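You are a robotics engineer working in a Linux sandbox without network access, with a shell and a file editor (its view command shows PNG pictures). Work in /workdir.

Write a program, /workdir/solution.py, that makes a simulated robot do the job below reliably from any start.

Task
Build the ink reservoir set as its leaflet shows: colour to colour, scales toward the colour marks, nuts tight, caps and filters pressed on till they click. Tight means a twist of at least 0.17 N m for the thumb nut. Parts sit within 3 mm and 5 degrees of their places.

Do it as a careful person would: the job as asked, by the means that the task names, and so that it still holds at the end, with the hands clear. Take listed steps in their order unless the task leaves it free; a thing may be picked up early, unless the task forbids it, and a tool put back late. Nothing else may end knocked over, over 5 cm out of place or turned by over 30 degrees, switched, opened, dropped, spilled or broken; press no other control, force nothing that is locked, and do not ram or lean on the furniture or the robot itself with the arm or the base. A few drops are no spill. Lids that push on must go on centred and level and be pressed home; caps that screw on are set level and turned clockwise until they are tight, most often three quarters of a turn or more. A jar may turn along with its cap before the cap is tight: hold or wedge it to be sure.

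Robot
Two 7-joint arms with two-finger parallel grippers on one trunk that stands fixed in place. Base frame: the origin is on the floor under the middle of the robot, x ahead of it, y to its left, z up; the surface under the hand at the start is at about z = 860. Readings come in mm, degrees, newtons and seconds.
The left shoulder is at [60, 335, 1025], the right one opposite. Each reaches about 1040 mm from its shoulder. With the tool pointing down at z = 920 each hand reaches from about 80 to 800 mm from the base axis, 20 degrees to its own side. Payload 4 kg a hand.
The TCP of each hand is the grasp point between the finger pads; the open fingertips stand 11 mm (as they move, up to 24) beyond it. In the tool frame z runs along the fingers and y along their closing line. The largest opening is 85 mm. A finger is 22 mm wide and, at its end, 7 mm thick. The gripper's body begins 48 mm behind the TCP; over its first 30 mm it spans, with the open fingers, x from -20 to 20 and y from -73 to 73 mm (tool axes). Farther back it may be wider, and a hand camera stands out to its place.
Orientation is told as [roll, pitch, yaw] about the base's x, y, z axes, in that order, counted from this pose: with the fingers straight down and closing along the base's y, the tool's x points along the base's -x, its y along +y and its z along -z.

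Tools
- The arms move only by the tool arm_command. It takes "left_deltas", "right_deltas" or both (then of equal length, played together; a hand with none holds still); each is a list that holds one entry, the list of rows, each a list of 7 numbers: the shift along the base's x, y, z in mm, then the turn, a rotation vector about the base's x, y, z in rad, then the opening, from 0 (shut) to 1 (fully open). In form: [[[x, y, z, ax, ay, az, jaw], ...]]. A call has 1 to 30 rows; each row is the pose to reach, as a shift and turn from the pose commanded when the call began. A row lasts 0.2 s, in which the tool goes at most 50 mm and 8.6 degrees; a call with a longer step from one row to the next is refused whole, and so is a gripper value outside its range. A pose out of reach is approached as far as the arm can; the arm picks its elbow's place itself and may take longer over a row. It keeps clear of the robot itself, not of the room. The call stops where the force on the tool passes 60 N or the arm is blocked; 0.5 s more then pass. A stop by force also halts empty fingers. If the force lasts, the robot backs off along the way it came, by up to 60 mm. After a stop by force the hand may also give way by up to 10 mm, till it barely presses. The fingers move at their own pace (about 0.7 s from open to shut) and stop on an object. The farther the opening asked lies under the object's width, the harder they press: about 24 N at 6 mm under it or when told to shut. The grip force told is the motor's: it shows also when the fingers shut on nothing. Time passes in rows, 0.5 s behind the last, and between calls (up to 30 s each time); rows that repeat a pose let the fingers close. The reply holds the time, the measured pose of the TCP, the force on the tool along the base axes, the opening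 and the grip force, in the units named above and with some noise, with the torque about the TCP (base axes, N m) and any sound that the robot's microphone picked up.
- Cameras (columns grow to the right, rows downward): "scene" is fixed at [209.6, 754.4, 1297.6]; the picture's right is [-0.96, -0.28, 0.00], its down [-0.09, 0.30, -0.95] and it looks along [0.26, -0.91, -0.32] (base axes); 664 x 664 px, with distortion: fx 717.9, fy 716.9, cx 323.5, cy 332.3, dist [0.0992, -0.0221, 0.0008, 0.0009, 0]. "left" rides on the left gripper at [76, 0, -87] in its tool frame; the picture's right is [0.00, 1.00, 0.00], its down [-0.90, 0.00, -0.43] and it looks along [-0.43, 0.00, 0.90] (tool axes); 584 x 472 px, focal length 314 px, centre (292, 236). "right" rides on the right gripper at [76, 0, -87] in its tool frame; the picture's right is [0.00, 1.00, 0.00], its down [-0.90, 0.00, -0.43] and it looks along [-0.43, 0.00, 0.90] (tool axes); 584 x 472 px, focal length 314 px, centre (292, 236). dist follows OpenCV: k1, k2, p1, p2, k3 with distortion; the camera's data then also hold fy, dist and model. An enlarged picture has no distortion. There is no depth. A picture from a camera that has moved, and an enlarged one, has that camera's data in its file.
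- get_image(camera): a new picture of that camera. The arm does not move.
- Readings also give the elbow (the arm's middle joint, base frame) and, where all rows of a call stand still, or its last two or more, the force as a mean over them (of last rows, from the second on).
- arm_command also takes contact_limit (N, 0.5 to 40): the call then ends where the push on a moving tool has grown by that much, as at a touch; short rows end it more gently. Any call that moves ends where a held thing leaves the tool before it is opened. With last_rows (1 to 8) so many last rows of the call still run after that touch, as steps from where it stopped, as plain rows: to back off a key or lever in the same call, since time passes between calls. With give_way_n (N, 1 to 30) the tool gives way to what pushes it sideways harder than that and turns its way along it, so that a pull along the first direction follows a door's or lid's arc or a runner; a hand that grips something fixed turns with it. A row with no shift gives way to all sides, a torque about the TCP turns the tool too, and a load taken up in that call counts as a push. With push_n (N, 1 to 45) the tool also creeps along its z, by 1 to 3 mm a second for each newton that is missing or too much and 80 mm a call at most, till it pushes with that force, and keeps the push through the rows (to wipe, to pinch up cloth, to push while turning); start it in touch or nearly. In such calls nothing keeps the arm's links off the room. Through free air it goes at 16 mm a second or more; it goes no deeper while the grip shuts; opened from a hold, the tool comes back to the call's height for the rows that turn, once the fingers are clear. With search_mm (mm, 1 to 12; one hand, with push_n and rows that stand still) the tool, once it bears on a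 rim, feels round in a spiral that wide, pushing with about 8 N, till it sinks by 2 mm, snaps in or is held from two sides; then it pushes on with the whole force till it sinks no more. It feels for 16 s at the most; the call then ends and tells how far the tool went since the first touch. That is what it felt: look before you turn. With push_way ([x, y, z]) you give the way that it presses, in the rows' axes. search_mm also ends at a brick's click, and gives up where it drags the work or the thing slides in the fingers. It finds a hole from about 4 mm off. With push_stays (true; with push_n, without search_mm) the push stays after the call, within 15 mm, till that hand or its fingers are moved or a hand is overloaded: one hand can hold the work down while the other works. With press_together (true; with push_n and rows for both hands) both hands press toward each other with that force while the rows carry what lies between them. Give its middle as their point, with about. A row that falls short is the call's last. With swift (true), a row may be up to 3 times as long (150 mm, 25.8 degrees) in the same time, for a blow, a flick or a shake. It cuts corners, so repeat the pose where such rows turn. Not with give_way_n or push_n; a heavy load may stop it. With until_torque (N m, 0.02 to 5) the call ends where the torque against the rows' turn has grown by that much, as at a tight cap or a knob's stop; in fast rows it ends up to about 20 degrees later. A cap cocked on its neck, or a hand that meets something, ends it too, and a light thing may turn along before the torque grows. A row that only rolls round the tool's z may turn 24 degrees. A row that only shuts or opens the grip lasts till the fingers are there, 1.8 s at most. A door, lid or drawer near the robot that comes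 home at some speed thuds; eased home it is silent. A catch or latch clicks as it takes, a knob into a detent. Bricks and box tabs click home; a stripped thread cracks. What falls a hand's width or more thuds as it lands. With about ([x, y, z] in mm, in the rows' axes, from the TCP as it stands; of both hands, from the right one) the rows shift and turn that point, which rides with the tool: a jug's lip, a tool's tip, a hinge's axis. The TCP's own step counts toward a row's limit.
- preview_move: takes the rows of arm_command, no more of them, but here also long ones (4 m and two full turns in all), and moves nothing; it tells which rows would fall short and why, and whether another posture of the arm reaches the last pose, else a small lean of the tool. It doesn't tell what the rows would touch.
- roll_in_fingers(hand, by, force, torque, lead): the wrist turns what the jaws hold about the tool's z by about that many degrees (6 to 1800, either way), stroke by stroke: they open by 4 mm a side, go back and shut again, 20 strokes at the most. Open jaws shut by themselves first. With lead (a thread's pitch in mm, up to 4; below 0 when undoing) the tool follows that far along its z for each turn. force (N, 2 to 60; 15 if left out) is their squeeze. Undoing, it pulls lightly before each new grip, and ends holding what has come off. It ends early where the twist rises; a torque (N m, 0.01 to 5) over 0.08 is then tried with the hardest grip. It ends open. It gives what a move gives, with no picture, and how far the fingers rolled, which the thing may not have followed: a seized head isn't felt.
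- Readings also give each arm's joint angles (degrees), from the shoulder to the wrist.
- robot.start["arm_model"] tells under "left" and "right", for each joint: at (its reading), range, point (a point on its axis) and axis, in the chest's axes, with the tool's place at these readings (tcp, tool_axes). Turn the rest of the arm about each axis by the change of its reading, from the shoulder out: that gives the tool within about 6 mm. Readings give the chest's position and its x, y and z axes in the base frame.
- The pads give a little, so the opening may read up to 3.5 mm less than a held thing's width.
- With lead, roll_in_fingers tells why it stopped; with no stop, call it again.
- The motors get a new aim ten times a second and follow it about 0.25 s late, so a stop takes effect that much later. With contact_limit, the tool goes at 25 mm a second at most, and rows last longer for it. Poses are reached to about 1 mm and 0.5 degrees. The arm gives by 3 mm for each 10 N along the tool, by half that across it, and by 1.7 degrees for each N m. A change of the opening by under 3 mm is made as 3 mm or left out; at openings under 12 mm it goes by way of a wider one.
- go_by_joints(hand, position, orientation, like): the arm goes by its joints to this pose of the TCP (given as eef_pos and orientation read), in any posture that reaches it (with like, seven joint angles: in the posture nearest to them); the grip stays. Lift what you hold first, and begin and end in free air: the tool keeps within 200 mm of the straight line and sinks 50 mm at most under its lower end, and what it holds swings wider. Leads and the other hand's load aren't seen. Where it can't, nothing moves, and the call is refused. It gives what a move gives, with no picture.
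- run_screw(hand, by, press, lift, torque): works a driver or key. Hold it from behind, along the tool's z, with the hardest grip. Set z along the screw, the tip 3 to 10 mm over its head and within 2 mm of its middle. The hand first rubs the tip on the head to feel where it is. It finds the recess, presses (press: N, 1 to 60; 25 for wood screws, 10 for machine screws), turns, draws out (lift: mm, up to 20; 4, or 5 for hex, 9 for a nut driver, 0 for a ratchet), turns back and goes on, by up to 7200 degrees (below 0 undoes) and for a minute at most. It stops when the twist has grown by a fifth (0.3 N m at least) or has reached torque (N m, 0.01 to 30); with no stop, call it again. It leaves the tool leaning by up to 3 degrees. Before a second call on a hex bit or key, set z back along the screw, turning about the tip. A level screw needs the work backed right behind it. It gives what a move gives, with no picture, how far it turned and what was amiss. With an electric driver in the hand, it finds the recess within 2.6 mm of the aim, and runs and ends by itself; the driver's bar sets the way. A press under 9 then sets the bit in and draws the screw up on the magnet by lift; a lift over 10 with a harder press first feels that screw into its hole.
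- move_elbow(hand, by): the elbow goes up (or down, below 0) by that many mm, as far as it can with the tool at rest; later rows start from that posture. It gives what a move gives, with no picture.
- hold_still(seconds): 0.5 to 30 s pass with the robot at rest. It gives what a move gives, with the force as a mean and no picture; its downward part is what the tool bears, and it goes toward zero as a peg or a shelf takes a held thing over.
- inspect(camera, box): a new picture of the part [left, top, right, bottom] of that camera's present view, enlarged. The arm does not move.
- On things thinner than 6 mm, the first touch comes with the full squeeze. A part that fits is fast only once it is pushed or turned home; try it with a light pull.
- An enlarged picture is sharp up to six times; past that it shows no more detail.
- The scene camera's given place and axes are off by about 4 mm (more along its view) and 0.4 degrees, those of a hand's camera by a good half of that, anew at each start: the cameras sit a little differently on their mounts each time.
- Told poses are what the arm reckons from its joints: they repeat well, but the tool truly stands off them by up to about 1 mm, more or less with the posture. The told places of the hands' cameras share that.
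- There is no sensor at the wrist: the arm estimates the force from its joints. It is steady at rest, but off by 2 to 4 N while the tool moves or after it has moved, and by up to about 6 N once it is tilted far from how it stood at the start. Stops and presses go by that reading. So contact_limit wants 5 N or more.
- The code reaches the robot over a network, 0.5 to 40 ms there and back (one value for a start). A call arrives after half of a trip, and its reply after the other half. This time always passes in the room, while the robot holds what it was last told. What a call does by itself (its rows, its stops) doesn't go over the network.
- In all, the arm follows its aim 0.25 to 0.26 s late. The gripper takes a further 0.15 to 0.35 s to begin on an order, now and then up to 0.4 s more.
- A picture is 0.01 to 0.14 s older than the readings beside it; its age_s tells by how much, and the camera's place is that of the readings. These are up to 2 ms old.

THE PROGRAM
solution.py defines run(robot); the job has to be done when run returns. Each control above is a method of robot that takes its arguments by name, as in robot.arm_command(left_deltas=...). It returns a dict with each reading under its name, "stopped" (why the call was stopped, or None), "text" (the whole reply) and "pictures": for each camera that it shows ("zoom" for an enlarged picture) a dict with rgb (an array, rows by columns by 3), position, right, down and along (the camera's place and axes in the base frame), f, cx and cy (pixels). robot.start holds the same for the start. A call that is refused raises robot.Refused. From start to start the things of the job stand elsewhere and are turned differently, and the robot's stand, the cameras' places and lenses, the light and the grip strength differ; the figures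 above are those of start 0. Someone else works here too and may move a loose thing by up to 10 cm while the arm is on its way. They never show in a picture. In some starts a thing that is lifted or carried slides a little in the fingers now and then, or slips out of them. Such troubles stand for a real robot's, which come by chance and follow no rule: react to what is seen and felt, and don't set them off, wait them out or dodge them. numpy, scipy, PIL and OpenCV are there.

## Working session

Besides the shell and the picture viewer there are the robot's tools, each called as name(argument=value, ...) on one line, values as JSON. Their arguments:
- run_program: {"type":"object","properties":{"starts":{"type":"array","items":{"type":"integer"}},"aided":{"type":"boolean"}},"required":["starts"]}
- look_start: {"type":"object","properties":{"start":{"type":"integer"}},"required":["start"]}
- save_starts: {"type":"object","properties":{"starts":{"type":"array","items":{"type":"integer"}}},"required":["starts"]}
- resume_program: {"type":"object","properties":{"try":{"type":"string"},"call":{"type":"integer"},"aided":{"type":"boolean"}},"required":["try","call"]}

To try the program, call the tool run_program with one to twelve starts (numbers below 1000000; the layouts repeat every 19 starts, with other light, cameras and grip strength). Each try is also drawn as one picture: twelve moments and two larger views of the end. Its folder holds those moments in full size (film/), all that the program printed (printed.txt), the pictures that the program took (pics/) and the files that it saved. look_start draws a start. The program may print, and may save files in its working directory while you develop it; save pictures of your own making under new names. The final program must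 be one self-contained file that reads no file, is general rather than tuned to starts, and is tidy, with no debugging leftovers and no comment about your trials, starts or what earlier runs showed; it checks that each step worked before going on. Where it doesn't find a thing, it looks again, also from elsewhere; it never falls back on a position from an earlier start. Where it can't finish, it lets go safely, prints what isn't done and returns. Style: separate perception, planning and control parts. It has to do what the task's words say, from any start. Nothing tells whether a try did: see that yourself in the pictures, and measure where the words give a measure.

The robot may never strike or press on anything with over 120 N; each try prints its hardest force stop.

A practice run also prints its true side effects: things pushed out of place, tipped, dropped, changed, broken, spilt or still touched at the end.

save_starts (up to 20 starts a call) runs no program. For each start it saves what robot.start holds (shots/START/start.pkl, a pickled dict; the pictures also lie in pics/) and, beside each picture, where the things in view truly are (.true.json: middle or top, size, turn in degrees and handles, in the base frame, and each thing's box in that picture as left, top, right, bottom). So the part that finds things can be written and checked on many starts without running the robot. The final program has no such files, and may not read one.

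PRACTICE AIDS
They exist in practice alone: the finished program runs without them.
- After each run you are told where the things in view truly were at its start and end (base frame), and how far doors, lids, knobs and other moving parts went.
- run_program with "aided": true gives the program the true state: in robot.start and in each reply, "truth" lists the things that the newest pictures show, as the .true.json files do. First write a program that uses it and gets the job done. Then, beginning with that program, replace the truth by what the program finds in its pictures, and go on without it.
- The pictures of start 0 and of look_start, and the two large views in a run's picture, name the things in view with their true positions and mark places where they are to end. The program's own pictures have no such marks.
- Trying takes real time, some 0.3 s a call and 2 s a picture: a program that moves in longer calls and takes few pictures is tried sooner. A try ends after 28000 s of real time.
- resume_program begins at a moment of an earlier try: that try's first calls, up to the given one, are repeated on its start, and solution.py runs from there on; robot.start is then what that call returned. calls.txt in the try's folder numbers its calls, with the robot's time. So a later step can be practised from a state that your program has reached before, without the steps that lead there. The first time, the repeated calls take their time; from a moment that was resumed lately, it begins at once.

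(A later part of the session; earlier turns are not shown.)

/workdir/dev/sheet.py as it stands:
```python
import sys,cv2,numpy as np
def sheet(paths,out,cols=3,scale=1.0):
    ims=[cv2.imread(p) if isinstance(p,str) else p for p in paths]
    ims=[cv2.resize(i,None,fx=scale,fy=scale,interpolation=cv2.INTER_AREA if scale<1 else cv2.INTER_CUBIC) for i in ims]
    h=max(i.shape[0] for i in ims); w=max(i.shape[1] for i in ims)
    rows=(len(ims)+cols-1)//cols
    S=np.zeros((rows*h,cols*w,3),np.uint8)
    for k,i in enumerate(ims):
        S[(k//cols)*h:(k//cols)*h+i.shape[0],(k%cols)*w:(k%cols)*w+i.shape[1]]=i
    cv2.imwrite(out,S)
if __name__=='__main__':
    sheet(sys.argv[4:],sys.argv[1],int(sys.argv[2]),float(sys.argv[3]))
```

run_program(starts=[0], aided=true)

```text
start 0: the program ran to its end; ended at 10 s after 19 calls; force stops 0; side effects: none; picture: runs/003_start0/film.png
truly, at the start (base frame, mm): port seal middle [402.0, 18.0, 865.0], turned -92.0 degrees; black reservoir middle [633.0, 133.0, 910.0], turned 165.0 degrees; port seal middle [411.0, -75.0, 868.0], turned -106.0 degrees; blue reservoir middle [459.0, 139.0, 910.0], turned 26.0 degrees; port seal middle [532.0, -47.0, 871.0], turned -104.0 degrees; pink reservoir middle [616.0, 215.0, 910.0], turned -88.0 degrees; port seal middle [505.0, -266.0, 871.0], turned -104.0 degrees; yellow reservoir middle [536.0, 199.0, 910.0], turned 31.0 degrees; strap bar middle [461.0, -50.0, 878.0], turned -90.0 degrees; thumb nut middle [690.0, -313.0, 867.0], turned -104.0 degrees; thumb nut middle [688.0, -263.0, 867.0], turned -62.0 degrees; black filler cap middle [637.0, -291.0, 873.0], turned 162.0 degrees; blue filler cap middle [508.0, -181.0, 873.0], turned -35.0 degrees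; pink filler cap middle [572.0, -299.0, 873.0], turned 170.0 degrees; yellow filler cap middle [442.0, -320.0, 873.0], turned -103.0 degrees; black vent filter middle [411.0, -182.0, 870.0], turned -23.0 degrees
truly, at the end (base frame, mm): port seal middle [402.0, 18.0, 865.0], turned -92.0 degrees; black reservoir middle [633.0, 133.0, 910.0], turned 165.0 degrees; port seal middle [411.0, -75.0, 868.0], turned -106.0 degrees; blue reservoir middle [459.0, 139.0, 910.0], turned 26.0 degrees; port seal middle [532.0, -47.0, 871.0], turned -104.0 degrees; pink reservoir middle [616.0, 215.0, 910.0], turned -88.0 degrees; port seal middle [505.0, -266.0, 871.0], turned -104.0 degrees; yellow reservoir middle [536.0, 199.0, 910.0], turned 31.0 degrees; strap bar middle [461.0, -50.0, 878.0], turned -90.0 degrees; thumb nut middle [690.0, -313.0, 867.0], turned -104.0 degrees; thumb nut middle [688.0, -263.0, 867.0], turned -62.0 degrees; black filler cap middle [637.0, -291.0, 873.0], turned 162.0 degrees; blue filler cap middle [508.0, -181.0, 873.0], turned -35.0 degrees; pink filler cap middle [572.0, -299.0, 873.0], turned 170.0 degrees; yellow filler cap middle [442.0, -320.0, 873.0], turned -103.0 degrees; black vent filter middle [411.0, -182.0, 870.0], turned -23.0 degrees
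] [-0.1, 0.0, -0.1] None [34.3, 61.6, -26.4, 2.4, 25.8, 116.2, 144.6] [30.0, -320.0]
{'name': 'port seal', 'centre': [402.0, 18.0, 865.0], 'size': [18.0, 17.0, 10.0], 'yaw': -92.0, 'tilt': 0, 'foot_top_z': [860.0, 870.0]}
{'name': 'black reservoir', 'centre': [633.0, 133.0, 910.0], 'size': [40.0, 56.0, 88.0], 'yaw': 165.0, 'tilt': 0, 'foot_top_z': [866.0, 954.0]}
{'name': 'port seal', 'centre': [411.0, -75.0, 868.0], 'size': [18.0, 17.0, 10.0], 'yaw': -106.0, 'tilt': 20, 'foot_top_z': [859.0, 876.0]}
{'name': 'blue reservoir', 'centre': [459.0, 139.0, 910.0], 'size': [40.0, 56.0, 88.0], 'yaw': 26.0, 'tilt': 0, 'foot_top_z': [866.0, 954.0]}
{'name': 'port seal', 'centre': [532.0, -47.0, 871.0], 'size': [18.0, 17.0, 10.0], 'yaw': -104.0, 'tilt': 0, 'foot_top_z': [866.0, 876.0]}
{'name': 'pink reservoir', 'centre': [616.0, 215.0, 910.0], 'size': [40.0, 56.0, 88.0], 'yaw': -88.0, 'tilt': 0, 'foot_top_z': [866.0, 954.0]}
{'name': 'port seal', 'centre': [505.0, -266.0, 871.0], 'size': [18.0, 17.0, 10.0], 'yaw': -104.0, 'tilt': 0, 'foot_top_z': [866.0, 876.0]}
{'name': 'yellow reservoir', 'centre': [536.0, 199.0, 910.0], 'size': [40.0, 56.0, 88.0], 'yaw': 31.0, 'tilt': 0, 'foot_top_z': [866.0, 954.0]}
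{'name': 'strap bar', 'centre': [461.0, -50.0, 878.0], 'size': [252.0, 16.0, 8.0], 'yaw': -90.0, 'tilt': 0, 'foot_top_z': [874.0, 882.0]}
{'name': 'thumb nut', 'centre': [690.0, -313.0, 867.0], 'size': [24.0, 24.0, 14.0], 'yaw': -104.0, 'tilt': 0, 'foot_top_z': [860.0, 874.0]}
{'name': 'thumb nut', 'centre': [688.0, -263.0, 867.0], 'size': [24.0, 24.0, 14.0], 'yaw': -62.0, 'tilt': 0, 'foot_top_z': [860.0, 874.0]}
{'name': 'black filler cap', 'centre': [637.0, -291.0, 873.0], 'size': [21.0, 21.0, 14.0], 'yaw': 162.0, 'tilt': 0, 'foot_top_z': [866.0, 880.0]}
{'name': 'blue filler cap', 'centre': [508.0, -181.0, 873.0], 'size': [21.0, 21.0, 14.0], 'yaw': -35.0, 'tilt': 0, 'foot_top_z': [866.0, 880.0]}
{'name': 'pink filler cap', 'centre': [572.0, -299.0, 873.0], 'size': [21.0, 21.0, 14.0], 'yaw': 170.0, 'tilt': 0, 'foot_top_z': [866.0, 880.0]}
{'name': 'yellow filler cap', 'centre': [442.0, -320.0, 873.0], 'size': [21.0, 21.0, 14.0], 'yaw': -103.0, 'tilt': 0, 'foot_top_z': [866.0, 880.0]}
{'name': 'black vent filter', 'centre': [411.0, -182.0, 870.0], 'size': [18.0, 18.0, 20.0], 'yaw': -23.0, 'tilt': 0, 'foot_top_z': [860.0, 880.0]}
left [560, 170, 1060] [0, 0, 0] [492.8, 170.2, 1060.4] [-0.2, -0.2, 0.0] None [-2.3, 24.6, -35.3, 77.1, 14.0, 82.3, 147.7] [60.0, -350.0]
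```

View /tmp/a.png

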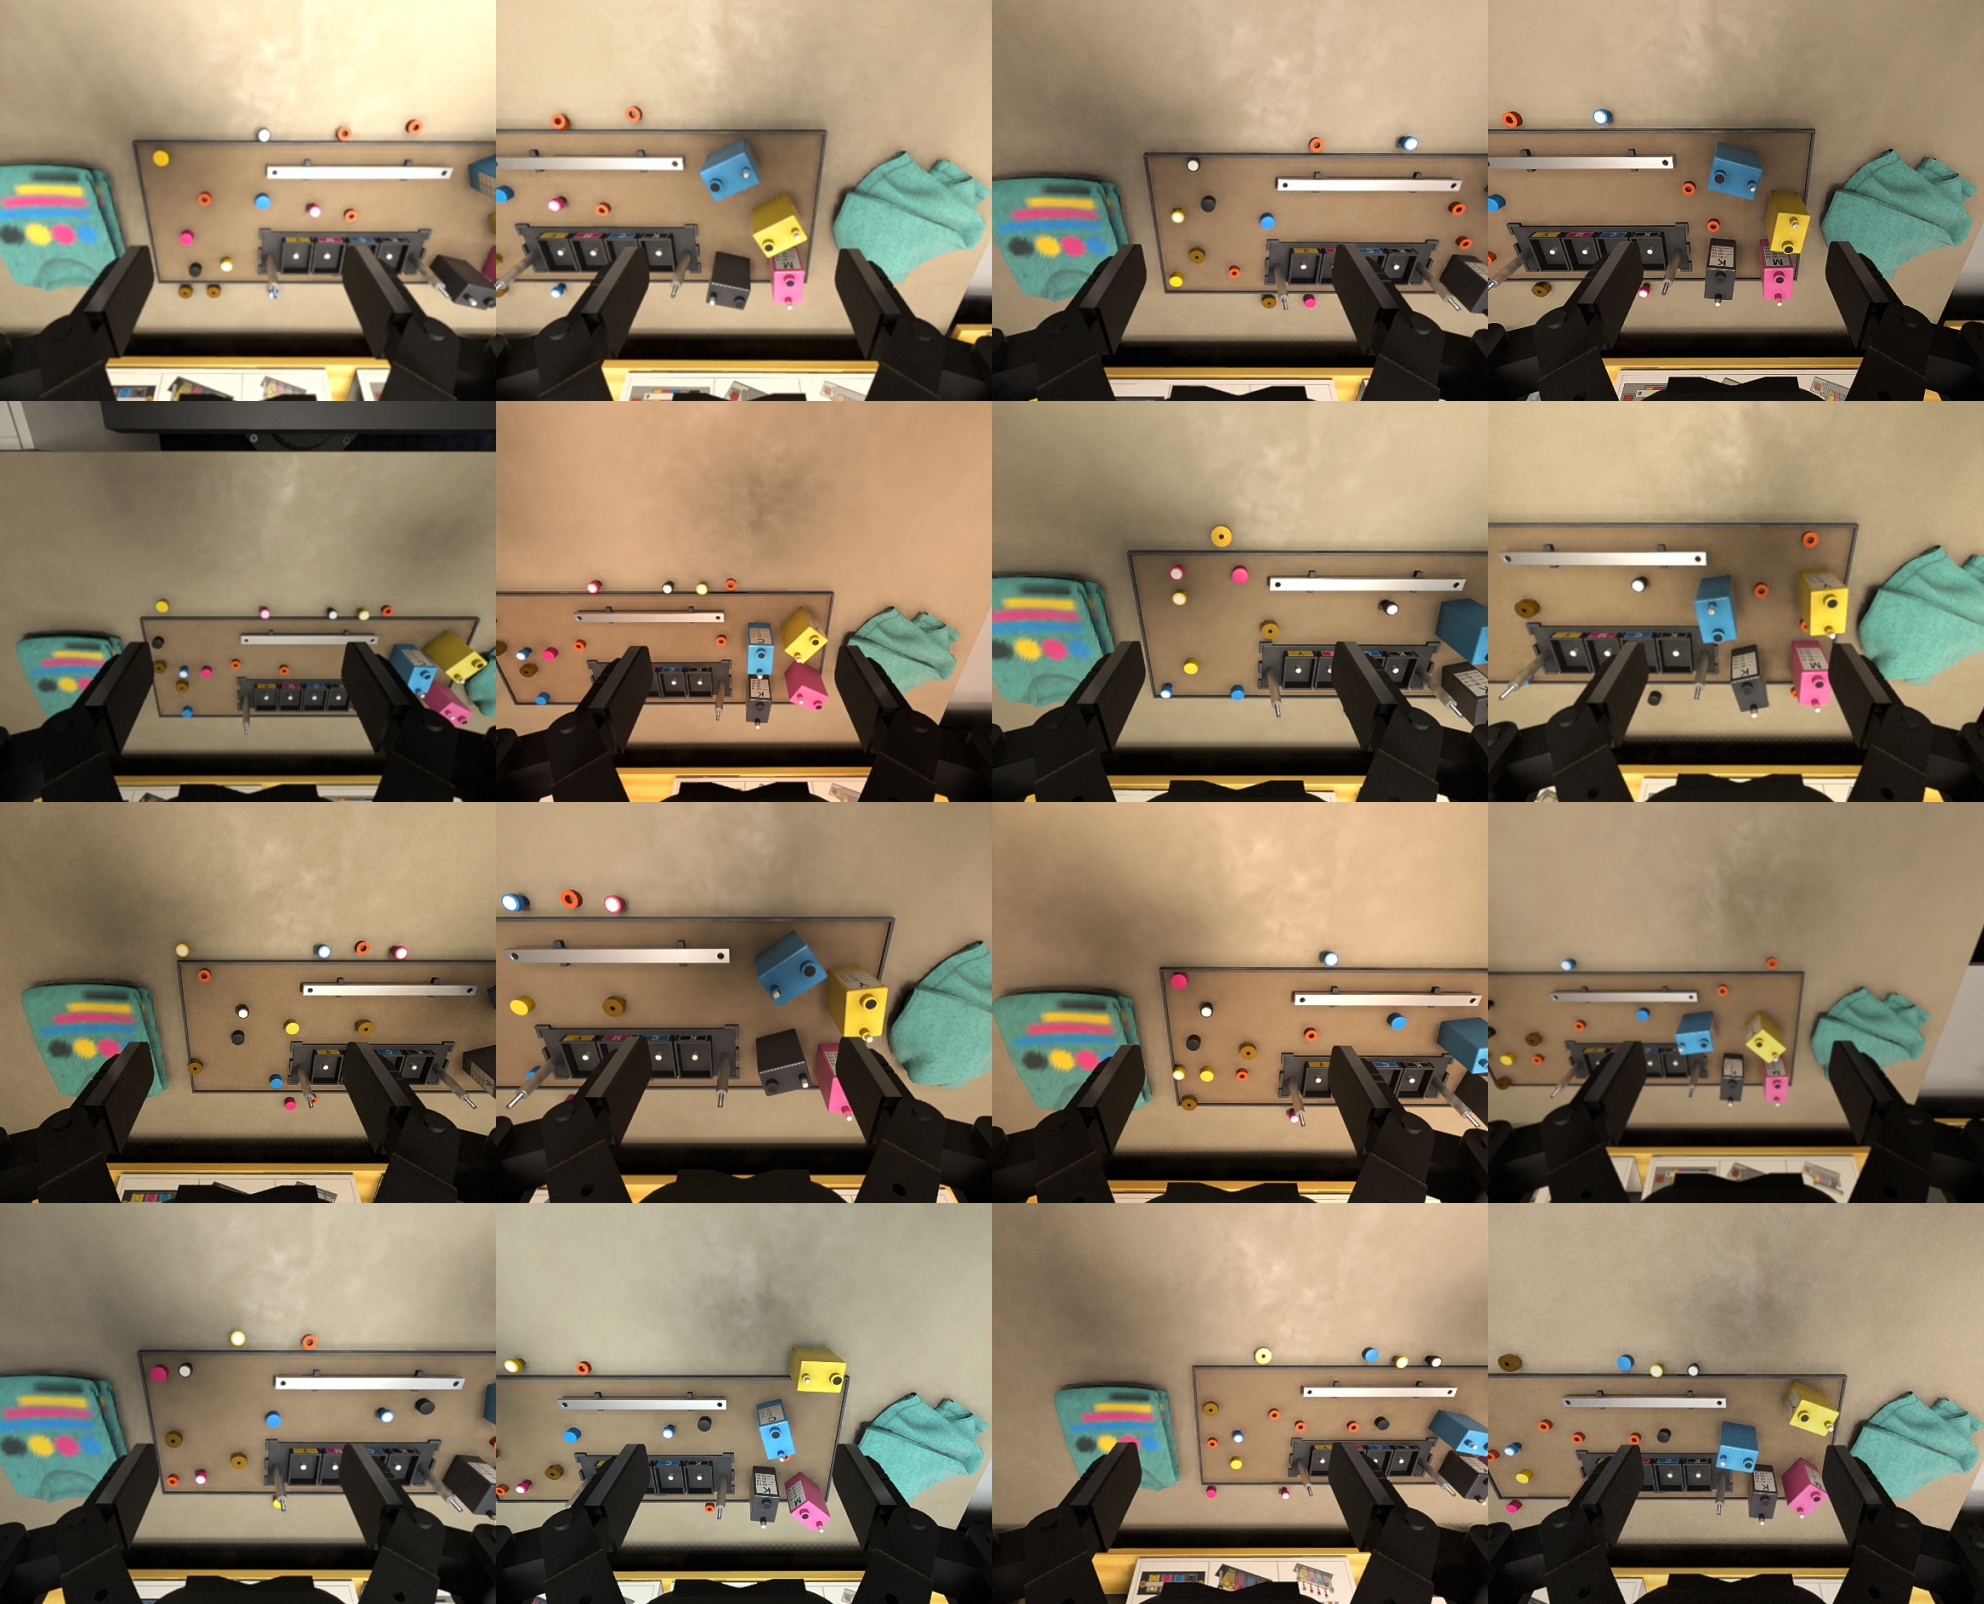

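```bash
cd /workdir; grep -v "^{" runs/003_start0/printed.txt; ls runs/003_start0/pics; python3 -c "
import sys; sys.path.insert(0,'dev')
from sheet import sheet
import cv2,glob
fs=sorted(glob.glob('runs/003_start0/pics/*zoom.png'))[:6]
sheet([cv2.rotate(cv2.imread(f),cv2.ROTATE_180) for f in fs[::-1]],'/tmp/a.png',2,1.2)
fs=sorted(glob.glob('runs/003_start0/pics/01[0-9]*.png'))
sheet(fs,'/tmp/b.png',3,1.1)
"
```

```text
right [660, -290, 1150] [0, -45, 0] [659.6, -290.0, 1149.6] [0.0, -44.8, -0.2] None [-29.9, 15.6, -46.6, 91.0, 32.9, 37.0, 149.6] [360.0, -50.0]
['port seal', 'black reservoir', 'port seal', 'blue reservoir', 'port seal', 'pink reservoir', 'port seal', 'yellow reservoir', 'strap bar', 'thumb nut', 'thumb nut', 'black filler cap', 'blue filler cap', 'pink filler cap', 'yellow filler cap', 'black vent filter']
right [500, -300, 1150] [0, 0, 0] [499.5, -300.1, 1150.5] [0.1, -0.5, -0.2] None [-25.7, 23.8, -50.1, 65.4, 18.3, 98.0, 160.7] [360.0, -40.0]
left [560, -40, 1060] [0, 0, 0] [559.8, -40.6, 1059.6] [0.1, 0.1, 0.0] None [29.7, 50.8, -29.7, 28.5, 23.2, 103.6, 136.2] [40.0, -320.0]
left [660, -40, 1060] [0, 0, 0] [593.0, -40.9, 1059.6] [-0.1, 0.0, -0.1] None [34.3, 61.6, -26.4, 2.4, 25.8, 116.2, 144.6] [30.0, -320.0]
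left [560, 170, 1060] [0, 0, 0] [492.8, 170.2, 1060.4] [-0.2, -0.2, 0.0] None [-2.3, 24.6, -35.3, 77.1, 14.0, 82.3, 147.7] [60.0, -350.0]
000_left.json
000_left.png
000_right.json
000_right.png
000_scene.json
000_scene.png
002_right.json
002_right.png
003_zoom.json
003_zoom.png
004_zoom.json
004_zoom.png
005_zoom.json
005_zoom.png
006_zoom.json
006_zoom.png
007_zoom.json
007_zoom.png
008_zoom.json
008_zoom.png
012_left.json
012_left.png
013_zoom.json
013_zoom.png
015_left.json
015_left.png
016_zoom.json
016_zoom.png
017_zoom.json
017_zoom.png
019_left.json
019_left.png
020_zoom.json
020_zoom.png
```

View /tmp/a.png

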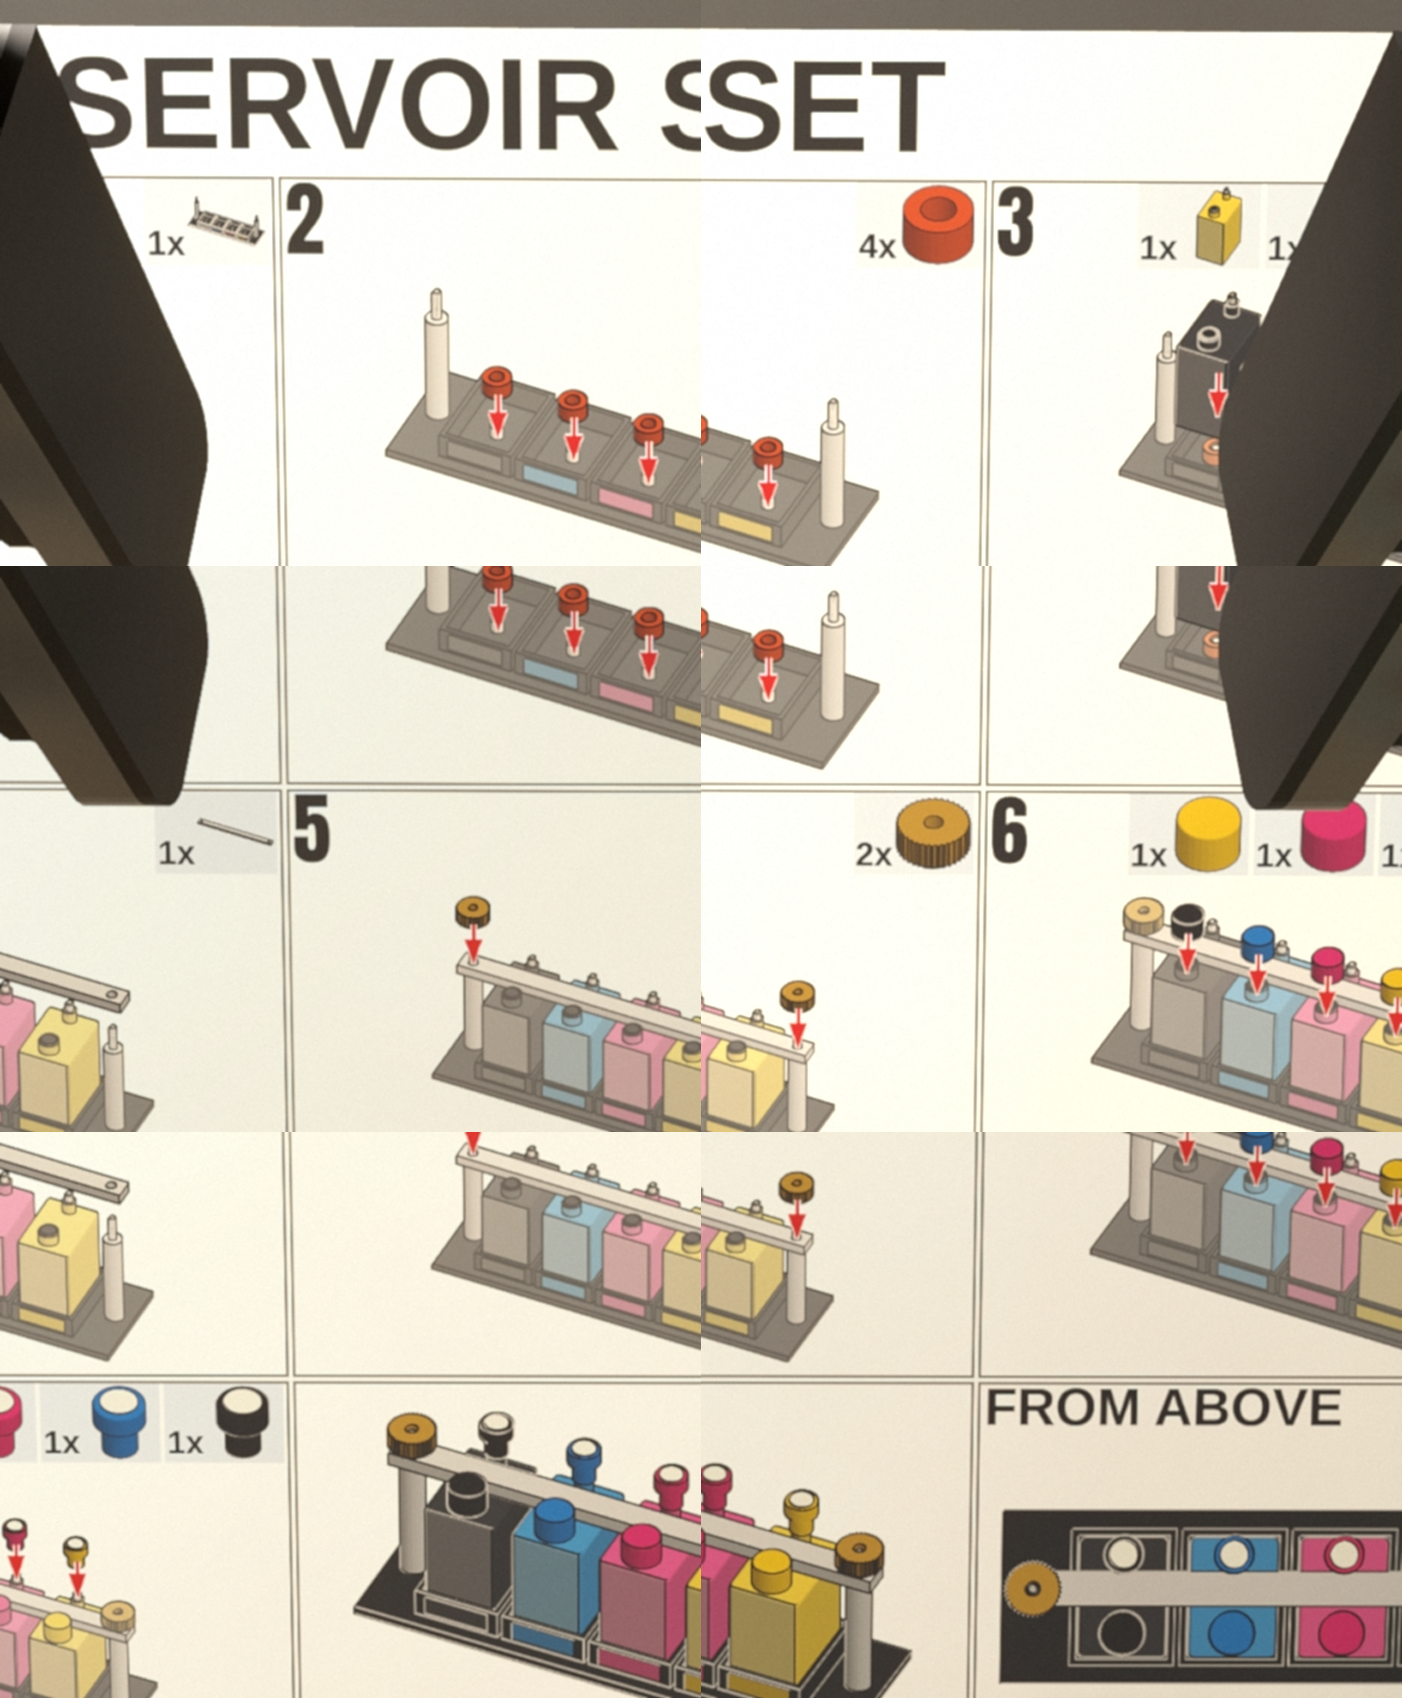

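View /tmp/b.png

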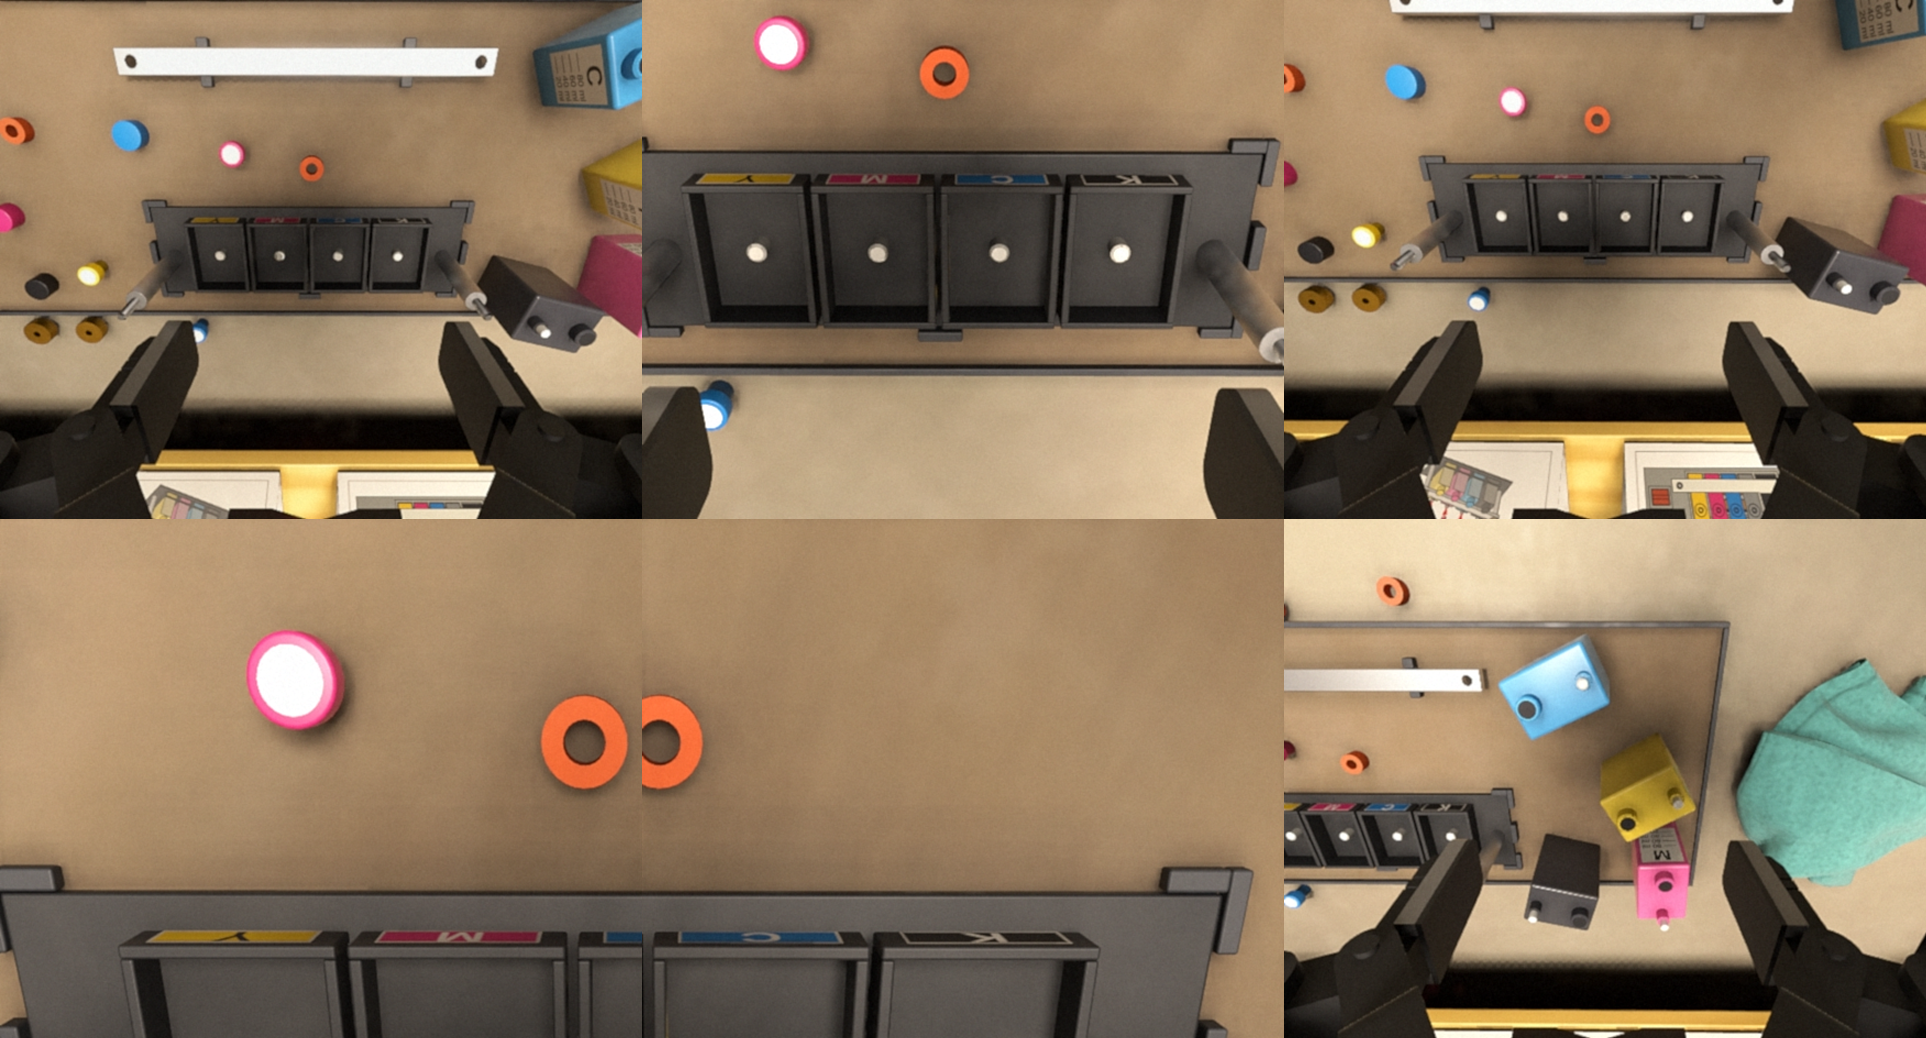

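```bash
cd /workdir; python3 -c "
import json,pickle
for s in range(19):
    d=json.load(open(f'shots/{s}/pics/000_scene.true.json'))['things']
    st=pickle.load(open(f'shots/{s}/start.pkl','rb'))
    print(s,st['left_eef_pos'],st['right_eef_pos'],st['left_orientation'],st['right_orientation'],st['chest position'],st['pictures']['scene']['position'],st['pictures']['left']['f'],st['pictures']['right']['f'],st['pictures']['left']['rgb'].shape, 'dist' in st['pictures']['left'])
    o=[]
    for t in sorted(d,key=lambda t:t['name'].split()[-1]):
        n=t['name'].split(); n=n[0][:3]+n[-1][:3]
        o.append(f\"{n}({t['centre'][0]:.0f},{t['centre'][1]:.0f},{t['foot_top_z'][0]:.0f}\"+(f\" y{t['yaw']:.0f}\" if 'res' in n or 'bar' in n else '')+(f\" T{t['tilt']}\" if t['tilt'] else '')+')')
    print('   ',' '.join(o))
"
python3 dev/sheet.py /tmp/a.png 4 0.85 shots/{8,9,10,11,12,13,14,15}/pics/000_{right,left}.png;python3 dev/sheet.py /tmp/b.png 4 0.85 shots/{16,17,18}/pics/000_{right,left}.png
```

```text
0 [433.0, 155.2, 1125.4] [413.2, -202.0, 1144.3] [-0.1, 0.0, 0.0] [0.0, 0.0, 0.0] [0.1, 0.1, 1024.9] [ 209.6  754.4 1297.6] 314.1 314.1 (472, 584, 3) False
    strbar(461,-50,874 y-90) blacap(637,-291,866) blucap(508,-181,866) pincap(572,-299,866) yelcap(442,-320,866) blafil(411,-182,860) thunut(690,-313,860) thunut(688,-263,860) blares(633,133,866 y165) blures(459,139,866 y26) pinres(616,215,866 y-88) yelres(536,199,866 y31) porsea(402,18,860) porsea(411,-75,859 T20) porsea(532,-47,866) porsea(505,-266,866)
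1 [431.6, 156.2, 1128.0] [398.9, -228.8, 1136.7] [-0.1, 0.1, 0.0] [0.0, 0.0, 0.0] [-0.0, 0.0, 1024.8] [  37.8 -820.4 1389.3] 314.1 314.1 (472, 584, 3) False
    strbar(461,-50,874 y-90) blacap(494,-274,866) blucap(522,-187,866) pincap(690,-103,860) yelcap(635,-334,866) blafil(432,-290,866) thunut(585,-296,866) thunut(689,-176,860) blares(616,135,866 y-96) blures(463,156,866 y-15) pinres(616,215,866 y-88) yelres(535,224,866 y83) porsea(561,124,866) porsea(501,92,866) porsea(408,-126,860) porsea(620,-237,866)
2 [371.5, 58.8, 1186.2] [310.3, -213.8, 1208.1] [0.0, 0.0, 0.0] [-0.1, 0.0, 0.0] [-0.0, -0.1, 1024.9] [ 276.3  729.8 1245.7] 314.1 314.1 (472, 584, 3) False
    strbar(511,-100,874 y-90) blacap(521,-382,866) blucap(699,-344,866) pincap(590,-295,866) yelcap(446,-364,860) blafil(459,-63,860) thunut(627,-347,866) thunut(577,-386,866) blares(666,85,866 y-96) blures(556,85,866 y-92) pinres(638,170,866 y151) yelres(529,154,866 y-129) porsea(572,-237,866) porsea(586,-141,866) porsea(457,38,860) porsea(562,19,866)
3 [445.2, 114.4, 1107.8] [405.8, -216.0, 1116.6] [0.0, 0.0, 0.0] [0.1, 0.1, 0.1] [-0.0, 0.0, 1024.8] [ -26.2 1031.  1295.4] 314.1 314.1 (472, 584, 3) False
    strbar(461,-50,874 y-90) blacap(703,-22,860) blucap(654,-218,866) pincap(450,-215,866) yelcap(600,-290,866) blafil(495,-11,866) thunut(533,-172,866) thunut(401,-238,860) blares(626,131,866 y-75) blures(516,90,866 y99) pinres(616,215,866 y-88) yelres(506,215,866 y-84) porsea(691,212,860) porsea(506,146,866) porsea(439,202,866) porsea(559,212,866)
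4 [450.5, 92.3, 1087.2] [382.1, -255.6, 1156.0] [0.0, 0.0, 0.0] [0.0, -0.1, 0.0] [-0.1, 0.2, 1024.9] [ 140.7  727.4 1189.5] 314.1 314.1 (472, 584, 3) False
    strbar(461,-50,874 y-90) blacap(548,-273,866) blucap(639,-207,866) pincap(699,-177,860) yelcap(527,-187,866) blafil(497,-264,866) thunut(528,-71,866) thunut(606,-347,866 T3) blares(591,140,866 y18) blures(466,138,866 y-144) pinres(616,215,866 y-88) yelres(506,215,866 y-84) porsea(688,230,860) porsea(441,-320,866) porsea(689,-136,860) porsea(402,-95,860)
5 [347.5, 144.4, 1209.3] [384.4, -251.7, 1124.4] [0.0, 0.0, 0.1] [0.0, 0.0, 0.1] [0.0, 0.0, 1024.7] [ 230.1  754.8 1317.7] 314.1 314.1 (472, 584, 3) False
    strbar(461,-50,874 y-90) blacap(537,-321,866) blucap(498,-24,866) pincap(436,-332,866) yelcap(596,-303,866) blafil(478,-297,866) thunut(658,-336,866 T3) thunut(551,-238,866) blares(616,135,866 y-96) blures(517,76,866 y-172) pinres(616,215,866 y-88) yelres(525,192,866 y-43) porsea(405,203,860) porsea(522,-145,866) porsea(599,-247,866) porsea(452,120,866)
6 [362.4, 100.6, 1154.6] [407.8, -212.5, 1127.3] [0.0, 0.0, 0.0] [0.0, -0.1, 0.0] [0.0, 0.1, 1024.9] [ 166.9  715.6 1373.8] 314.1 314.1 (472, 584, 3) False
    strbar(461,-50,874 y-90) blacap(499,40,866) blucap(520,-176,866) pincap(450,-332,866) yelcap(687,-158,860) blafil(443,-295,866) thunut(555,-325,866) thunut(595,-227,866) blares(616,135,866 y-96) blures(489,148,866 y-74) pinres(632,209,866 y-43) yelres(399,198,860 y177) porsea(409,-133,860) porsea(688,37,860) porsea(561,172,866) porsea(637,-337,866)
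7 [364.9, 90.1, 1161.1] [361.4, -284.3, 1201.0] [0.0, 0.0, 0.0] [0.0, 0.0, 0.1] [-0.2, -0.1, 1024.9] [ 147.5  750.1 1240.1] 314.1 314.1 (472, 584, 3) False
    strbar(461,-50,874 y-90) blacap(525,-28,866) blucap(401,-72,860) pincap(691,-340,860) yelcap(611,-288,866) blafil(410,29,860) thunut(402,-244,860) thunut(495,-331,866) blares(616,135,866 y-96) blures(525,93,866 y169) pinres(605,205,866 y-124) yelres(458,196,866 y-21) porsea(532,-78,866) porsea(507,-221,866) porsea(531,-173,866) porsea(567,-332,866)
8 [459.8, 7.2, 1156.1] [355.3, -292.5, 1203.2] [0.0, 0.0, 0.1] [0.1, 0.0, 0.1] [-0.1, -0.3, 1024.9] [ 235.9  758.4 1313.6] 314.1 314.1 (472, 584, 3) False
    strbar(461,-50,874 y-90) blacap(541,-280,866) blucap(624,-332,866) pincap(407,-45,860) yelcap(636,-285,866) blafil(433,-263,866) thunut(684,-323,860) thunut(695,-83,860) blares(616,135,866 y-96) blures(506,135,866 y-92) pinres(616,215,866 y-88) yelres(506,215,866 y-84) porsea(402,-160,860) porsea(604,-291,866) porsea(528,-328,866) porsea(583,-208,866)
9 [440.6, 128.8, 1121.9] [396.7, -233.1, 1127.1] [0.0, 0.1, -0.1] [0.0, 0.0, -0.1] [-0.2, 0.1, 1024.9] [  73.4  730.8 1224.5] 314.1 314.1 (472, 584, 3) False
    strbar(461,-50,874 y-90) blacap(454,-241,866) blucap(402,-335,860) pincap(689,2,860) yelcap(690,-285,860) blafil(498,-92,866) thunut(685,-182,860) thunut(466,-342,866) blares(616,135,866 y-96) blures(499,117,866 y92) pinres(588,218,866 y125) yelres(506,215,866 y-84) porsea(555,-297,866) porsea(689,113,860) porsea(682,228,860) porsea(408,-153,860)
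10 [541.7, 36.4, 1087.3] [368.8, -274.6, 1139.0] [0.1, 0.0, -0.1] [-0.1, 0.0, 0.0] [-0.1, -0.1, 1024.8] [ 111.4  -99.5 1905.2] 314.1 314.1 (472, 584, 3) False
    strbar(461,-50,874 y-90) blacap(464,-234,866) blucap(647,-314,866) pincap(533,-197,866) yelcap(477,-329,866) blafil(403,-371,860) thunut(587,-209,866) thunut(523,-87,866) blares(612,148,866 y0) blures(490,142,866 y113) pinres(616,215,866 y-88) yelres(506,215,866 y-84) porsea(401,-145,860) porsea(657,117,866) porsea(402,74,860) porsea(688,-132,860)
11 [368.1, 77.7, 1170.6] [399.1, -229.2, 1123.0] [0.0, 0.0, 0.0] [0.0, -0.1, -0.1] [0.1, -0.1, 1025.0] [  92.1 1062.7 1315.6] 314.1 314.1 (472, 584, 3) False
    strbar(461,-50,874 y-90) blacap(455,-326,866) blucap(505,78,866) pincap(585,-215,866) yelcap(404,-265,860) blafil(451,-278,866) thunut(650,-291,866) thunut(510,-215,866) blares(518,-127,866 y-107) blures(498,148,866 y2) pinres(616,215,866 y-88) yelres(692,119,860 y-180) porsea(643,-239,866) porsea(687,29,860) porsea(688,-83,860) porsea(542,159,866)
12 [455.9, 59.2, 1162.4] [341.2, -307.3, 1173.8] [0.0, 0.0, 0.0] [0.1, 0.1, -0.1] [-0.0, 0.0, 1024.9] [  73.2  581.8 1197.2] 314.1 314.1 (472, 584, 3) False
    strbar(511,-150,874 y-90) blacap(592,-422,866) blucap(572,-286,866) pincap(704,-315,866) yelcap(534,-350,866) blafil(573,-253,866) thunut(740,-82,860) thunut(451,-123,860) blares(626,26,866 y153) blures(526,28,866 y44) pinres(666,115,866 y-88) yelres(556,115,866 y-84) porsea(741,14,860) porsea(494,146,866) porsea(731,-447,859 T20) porsea(452,-350,860)
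13 [448.1, 102.0, 1087.4] [387.6, -247.4, 1128.4] [0.0, 0.0, 0.0] [0.0, 0.0, 0.1] [-0.0, -0.1, 1024.7] [ -18.  -779.2 1334.3] 314.1 314.1 (472, 584, 3) False
    strbar(511,-100,874 y-90) blacap(700,-301,866) blucap(569,-33,866) pincap(735,-232,860) yelcap(701,-394,866) blafil(465,-272,860 T1) blufil(454,-135,860) thunut(631,-371,866) thunut(554,-382,866) blares(666,85,866 y-96) blures(556,85,866 y-92) pinres(666,165,866 y-88) yelres(517,161,866 y-61) porsea(549,25,866) porsea(514,-304,866) porsea(487,-362,866)
14 [369.6, 67.4, 1163.9] [390.1, -243.8, 1178.8] [0.0, 0.0, 0.0] [0.0, 0.0, 0.0] [-0.0, 0.1, 1024.9] [ 211.8  732.  1384.1] 314.1 314.1 (472, 584, 3) False
    strbar(461,-50,874 y-90) blacap(440,-241,866) blucap(497,-174,866) pincap(480,-215,866) yelcap(689,-156,860) blafil(660,-284,866) thunut(653,-221,866) thunut(402,-31,860) blares(616,135,866 y-96) blures(545,131,866 y21) pinres(643,214,866 y-177) yelres(480,218,866 y-56) porsea(411,79,860) porsea(402,-147,860) porsea(541,-261,866) porsea(592,-291,866)
15 [369.6, 66.6, 1175.2] [393.7, -238.9, 1115.9] [-0.1, -0.1, -0.2] [0.0, -0.1, -0.2] [-0.2, -0.1, 1024.7] [ 273.4  722.2 1363.3] 314.1 314.1 (472, 584, 3) False
    strbar(461,-50,874 y-90) blacap(512,19,866) blucap(565,-230,866) pincap(609,-306,866) yelcap(534,-333,866) blafil(678,-99,860 T1) thunut(655,-346,865 T3) thunut(459,-221,866) blares(616,135,866 y-96) blures(484,132,866 y-116) pinres(616,215,866 y-88) yelres(506,215,866 y-84) porsea(690,202,860) porsea(403,110,860) porsea(686,-242,860) porsea(681,-177,859 T21)
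16 [457.3, 49.3, 1143.5] [412.1, -472.7, 1151.5] [0.0, -0.1, 0.2] [-0.1, 0.0, 0.0] [0.2, 0.0, 1024.9] [ 354.5  685.6 1282.4] 314.1 314.1 (472, 584, 3) False
    strbar(561,-100,874 y-90) blacap(580,-376,866) blucap(620,-335,866) pincap(629,-143,866) yelcap(665,-380,866) blafil(782,-324,860) thunut(717,-365,866) thunut(506,-121,860) blares(716,85,866 y-96) blures(630,78,866 y98) pinres(716,165,866 y-88) yelres(613,139,866 y-98) porsea(719,-296,866) porsea(618,-75,866) porsea(597,-181,866) porsea(637,-189,866)
17 [354.6, 124.5, 1193.7] [396.0, -233.2, 1125.6] [0.0, 0.0, 0.0] [-0.1, 0.1, 0.1] [-0.1, 0.1, 1024.8] [ 161.4  700.  1369.2] 314.1 314.1 (472, 584, 3) False
    strbar(461,-50,874 y-90) blacap(378,-20,860 T180) blucap(687,-281,860) pincap(688,-96,860) yelcap(653,-221,866) blafil(499,-164,866) thunut(689,-333,860) thunut(452,-342,866) blares(616,135,866 y-96) blures(506,135,866 y-92) pinres(635,221,866 y-96) yelres(506,215,866 y-84) porsea(438,141,866) porsea(409,84,860) porsea(521,52,866) porsea(436,-252,866)
18 [338.2, 166.3, 1176.5] [420.3, -186.2, 1139.9] [0.0, 0.0, 0.2] [0.0, 0.0, 0.1] [-0.0, 0.1, 1024.7] [  43.7  714.7 1187.4] 314.1 314.1 (472, 584, 3) False
    strbar(461,-50,874 y-90) blacap(405,-374,860) blucap(405,-175,860) pincap(616,-247,866) yelcap(543,-338,866) blafil(467,-331,866) thunut(638,-299,866) thunut(571,-219,866) blares(616,135,866 y-96) blures(511,82,866 y6) pinres(592,205,866 y69) yelres(506,215,866 y-84) porsea(691,171,860) porsea(445,229,866) porsea(435,147,866) porsea(534,-62,866)
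```

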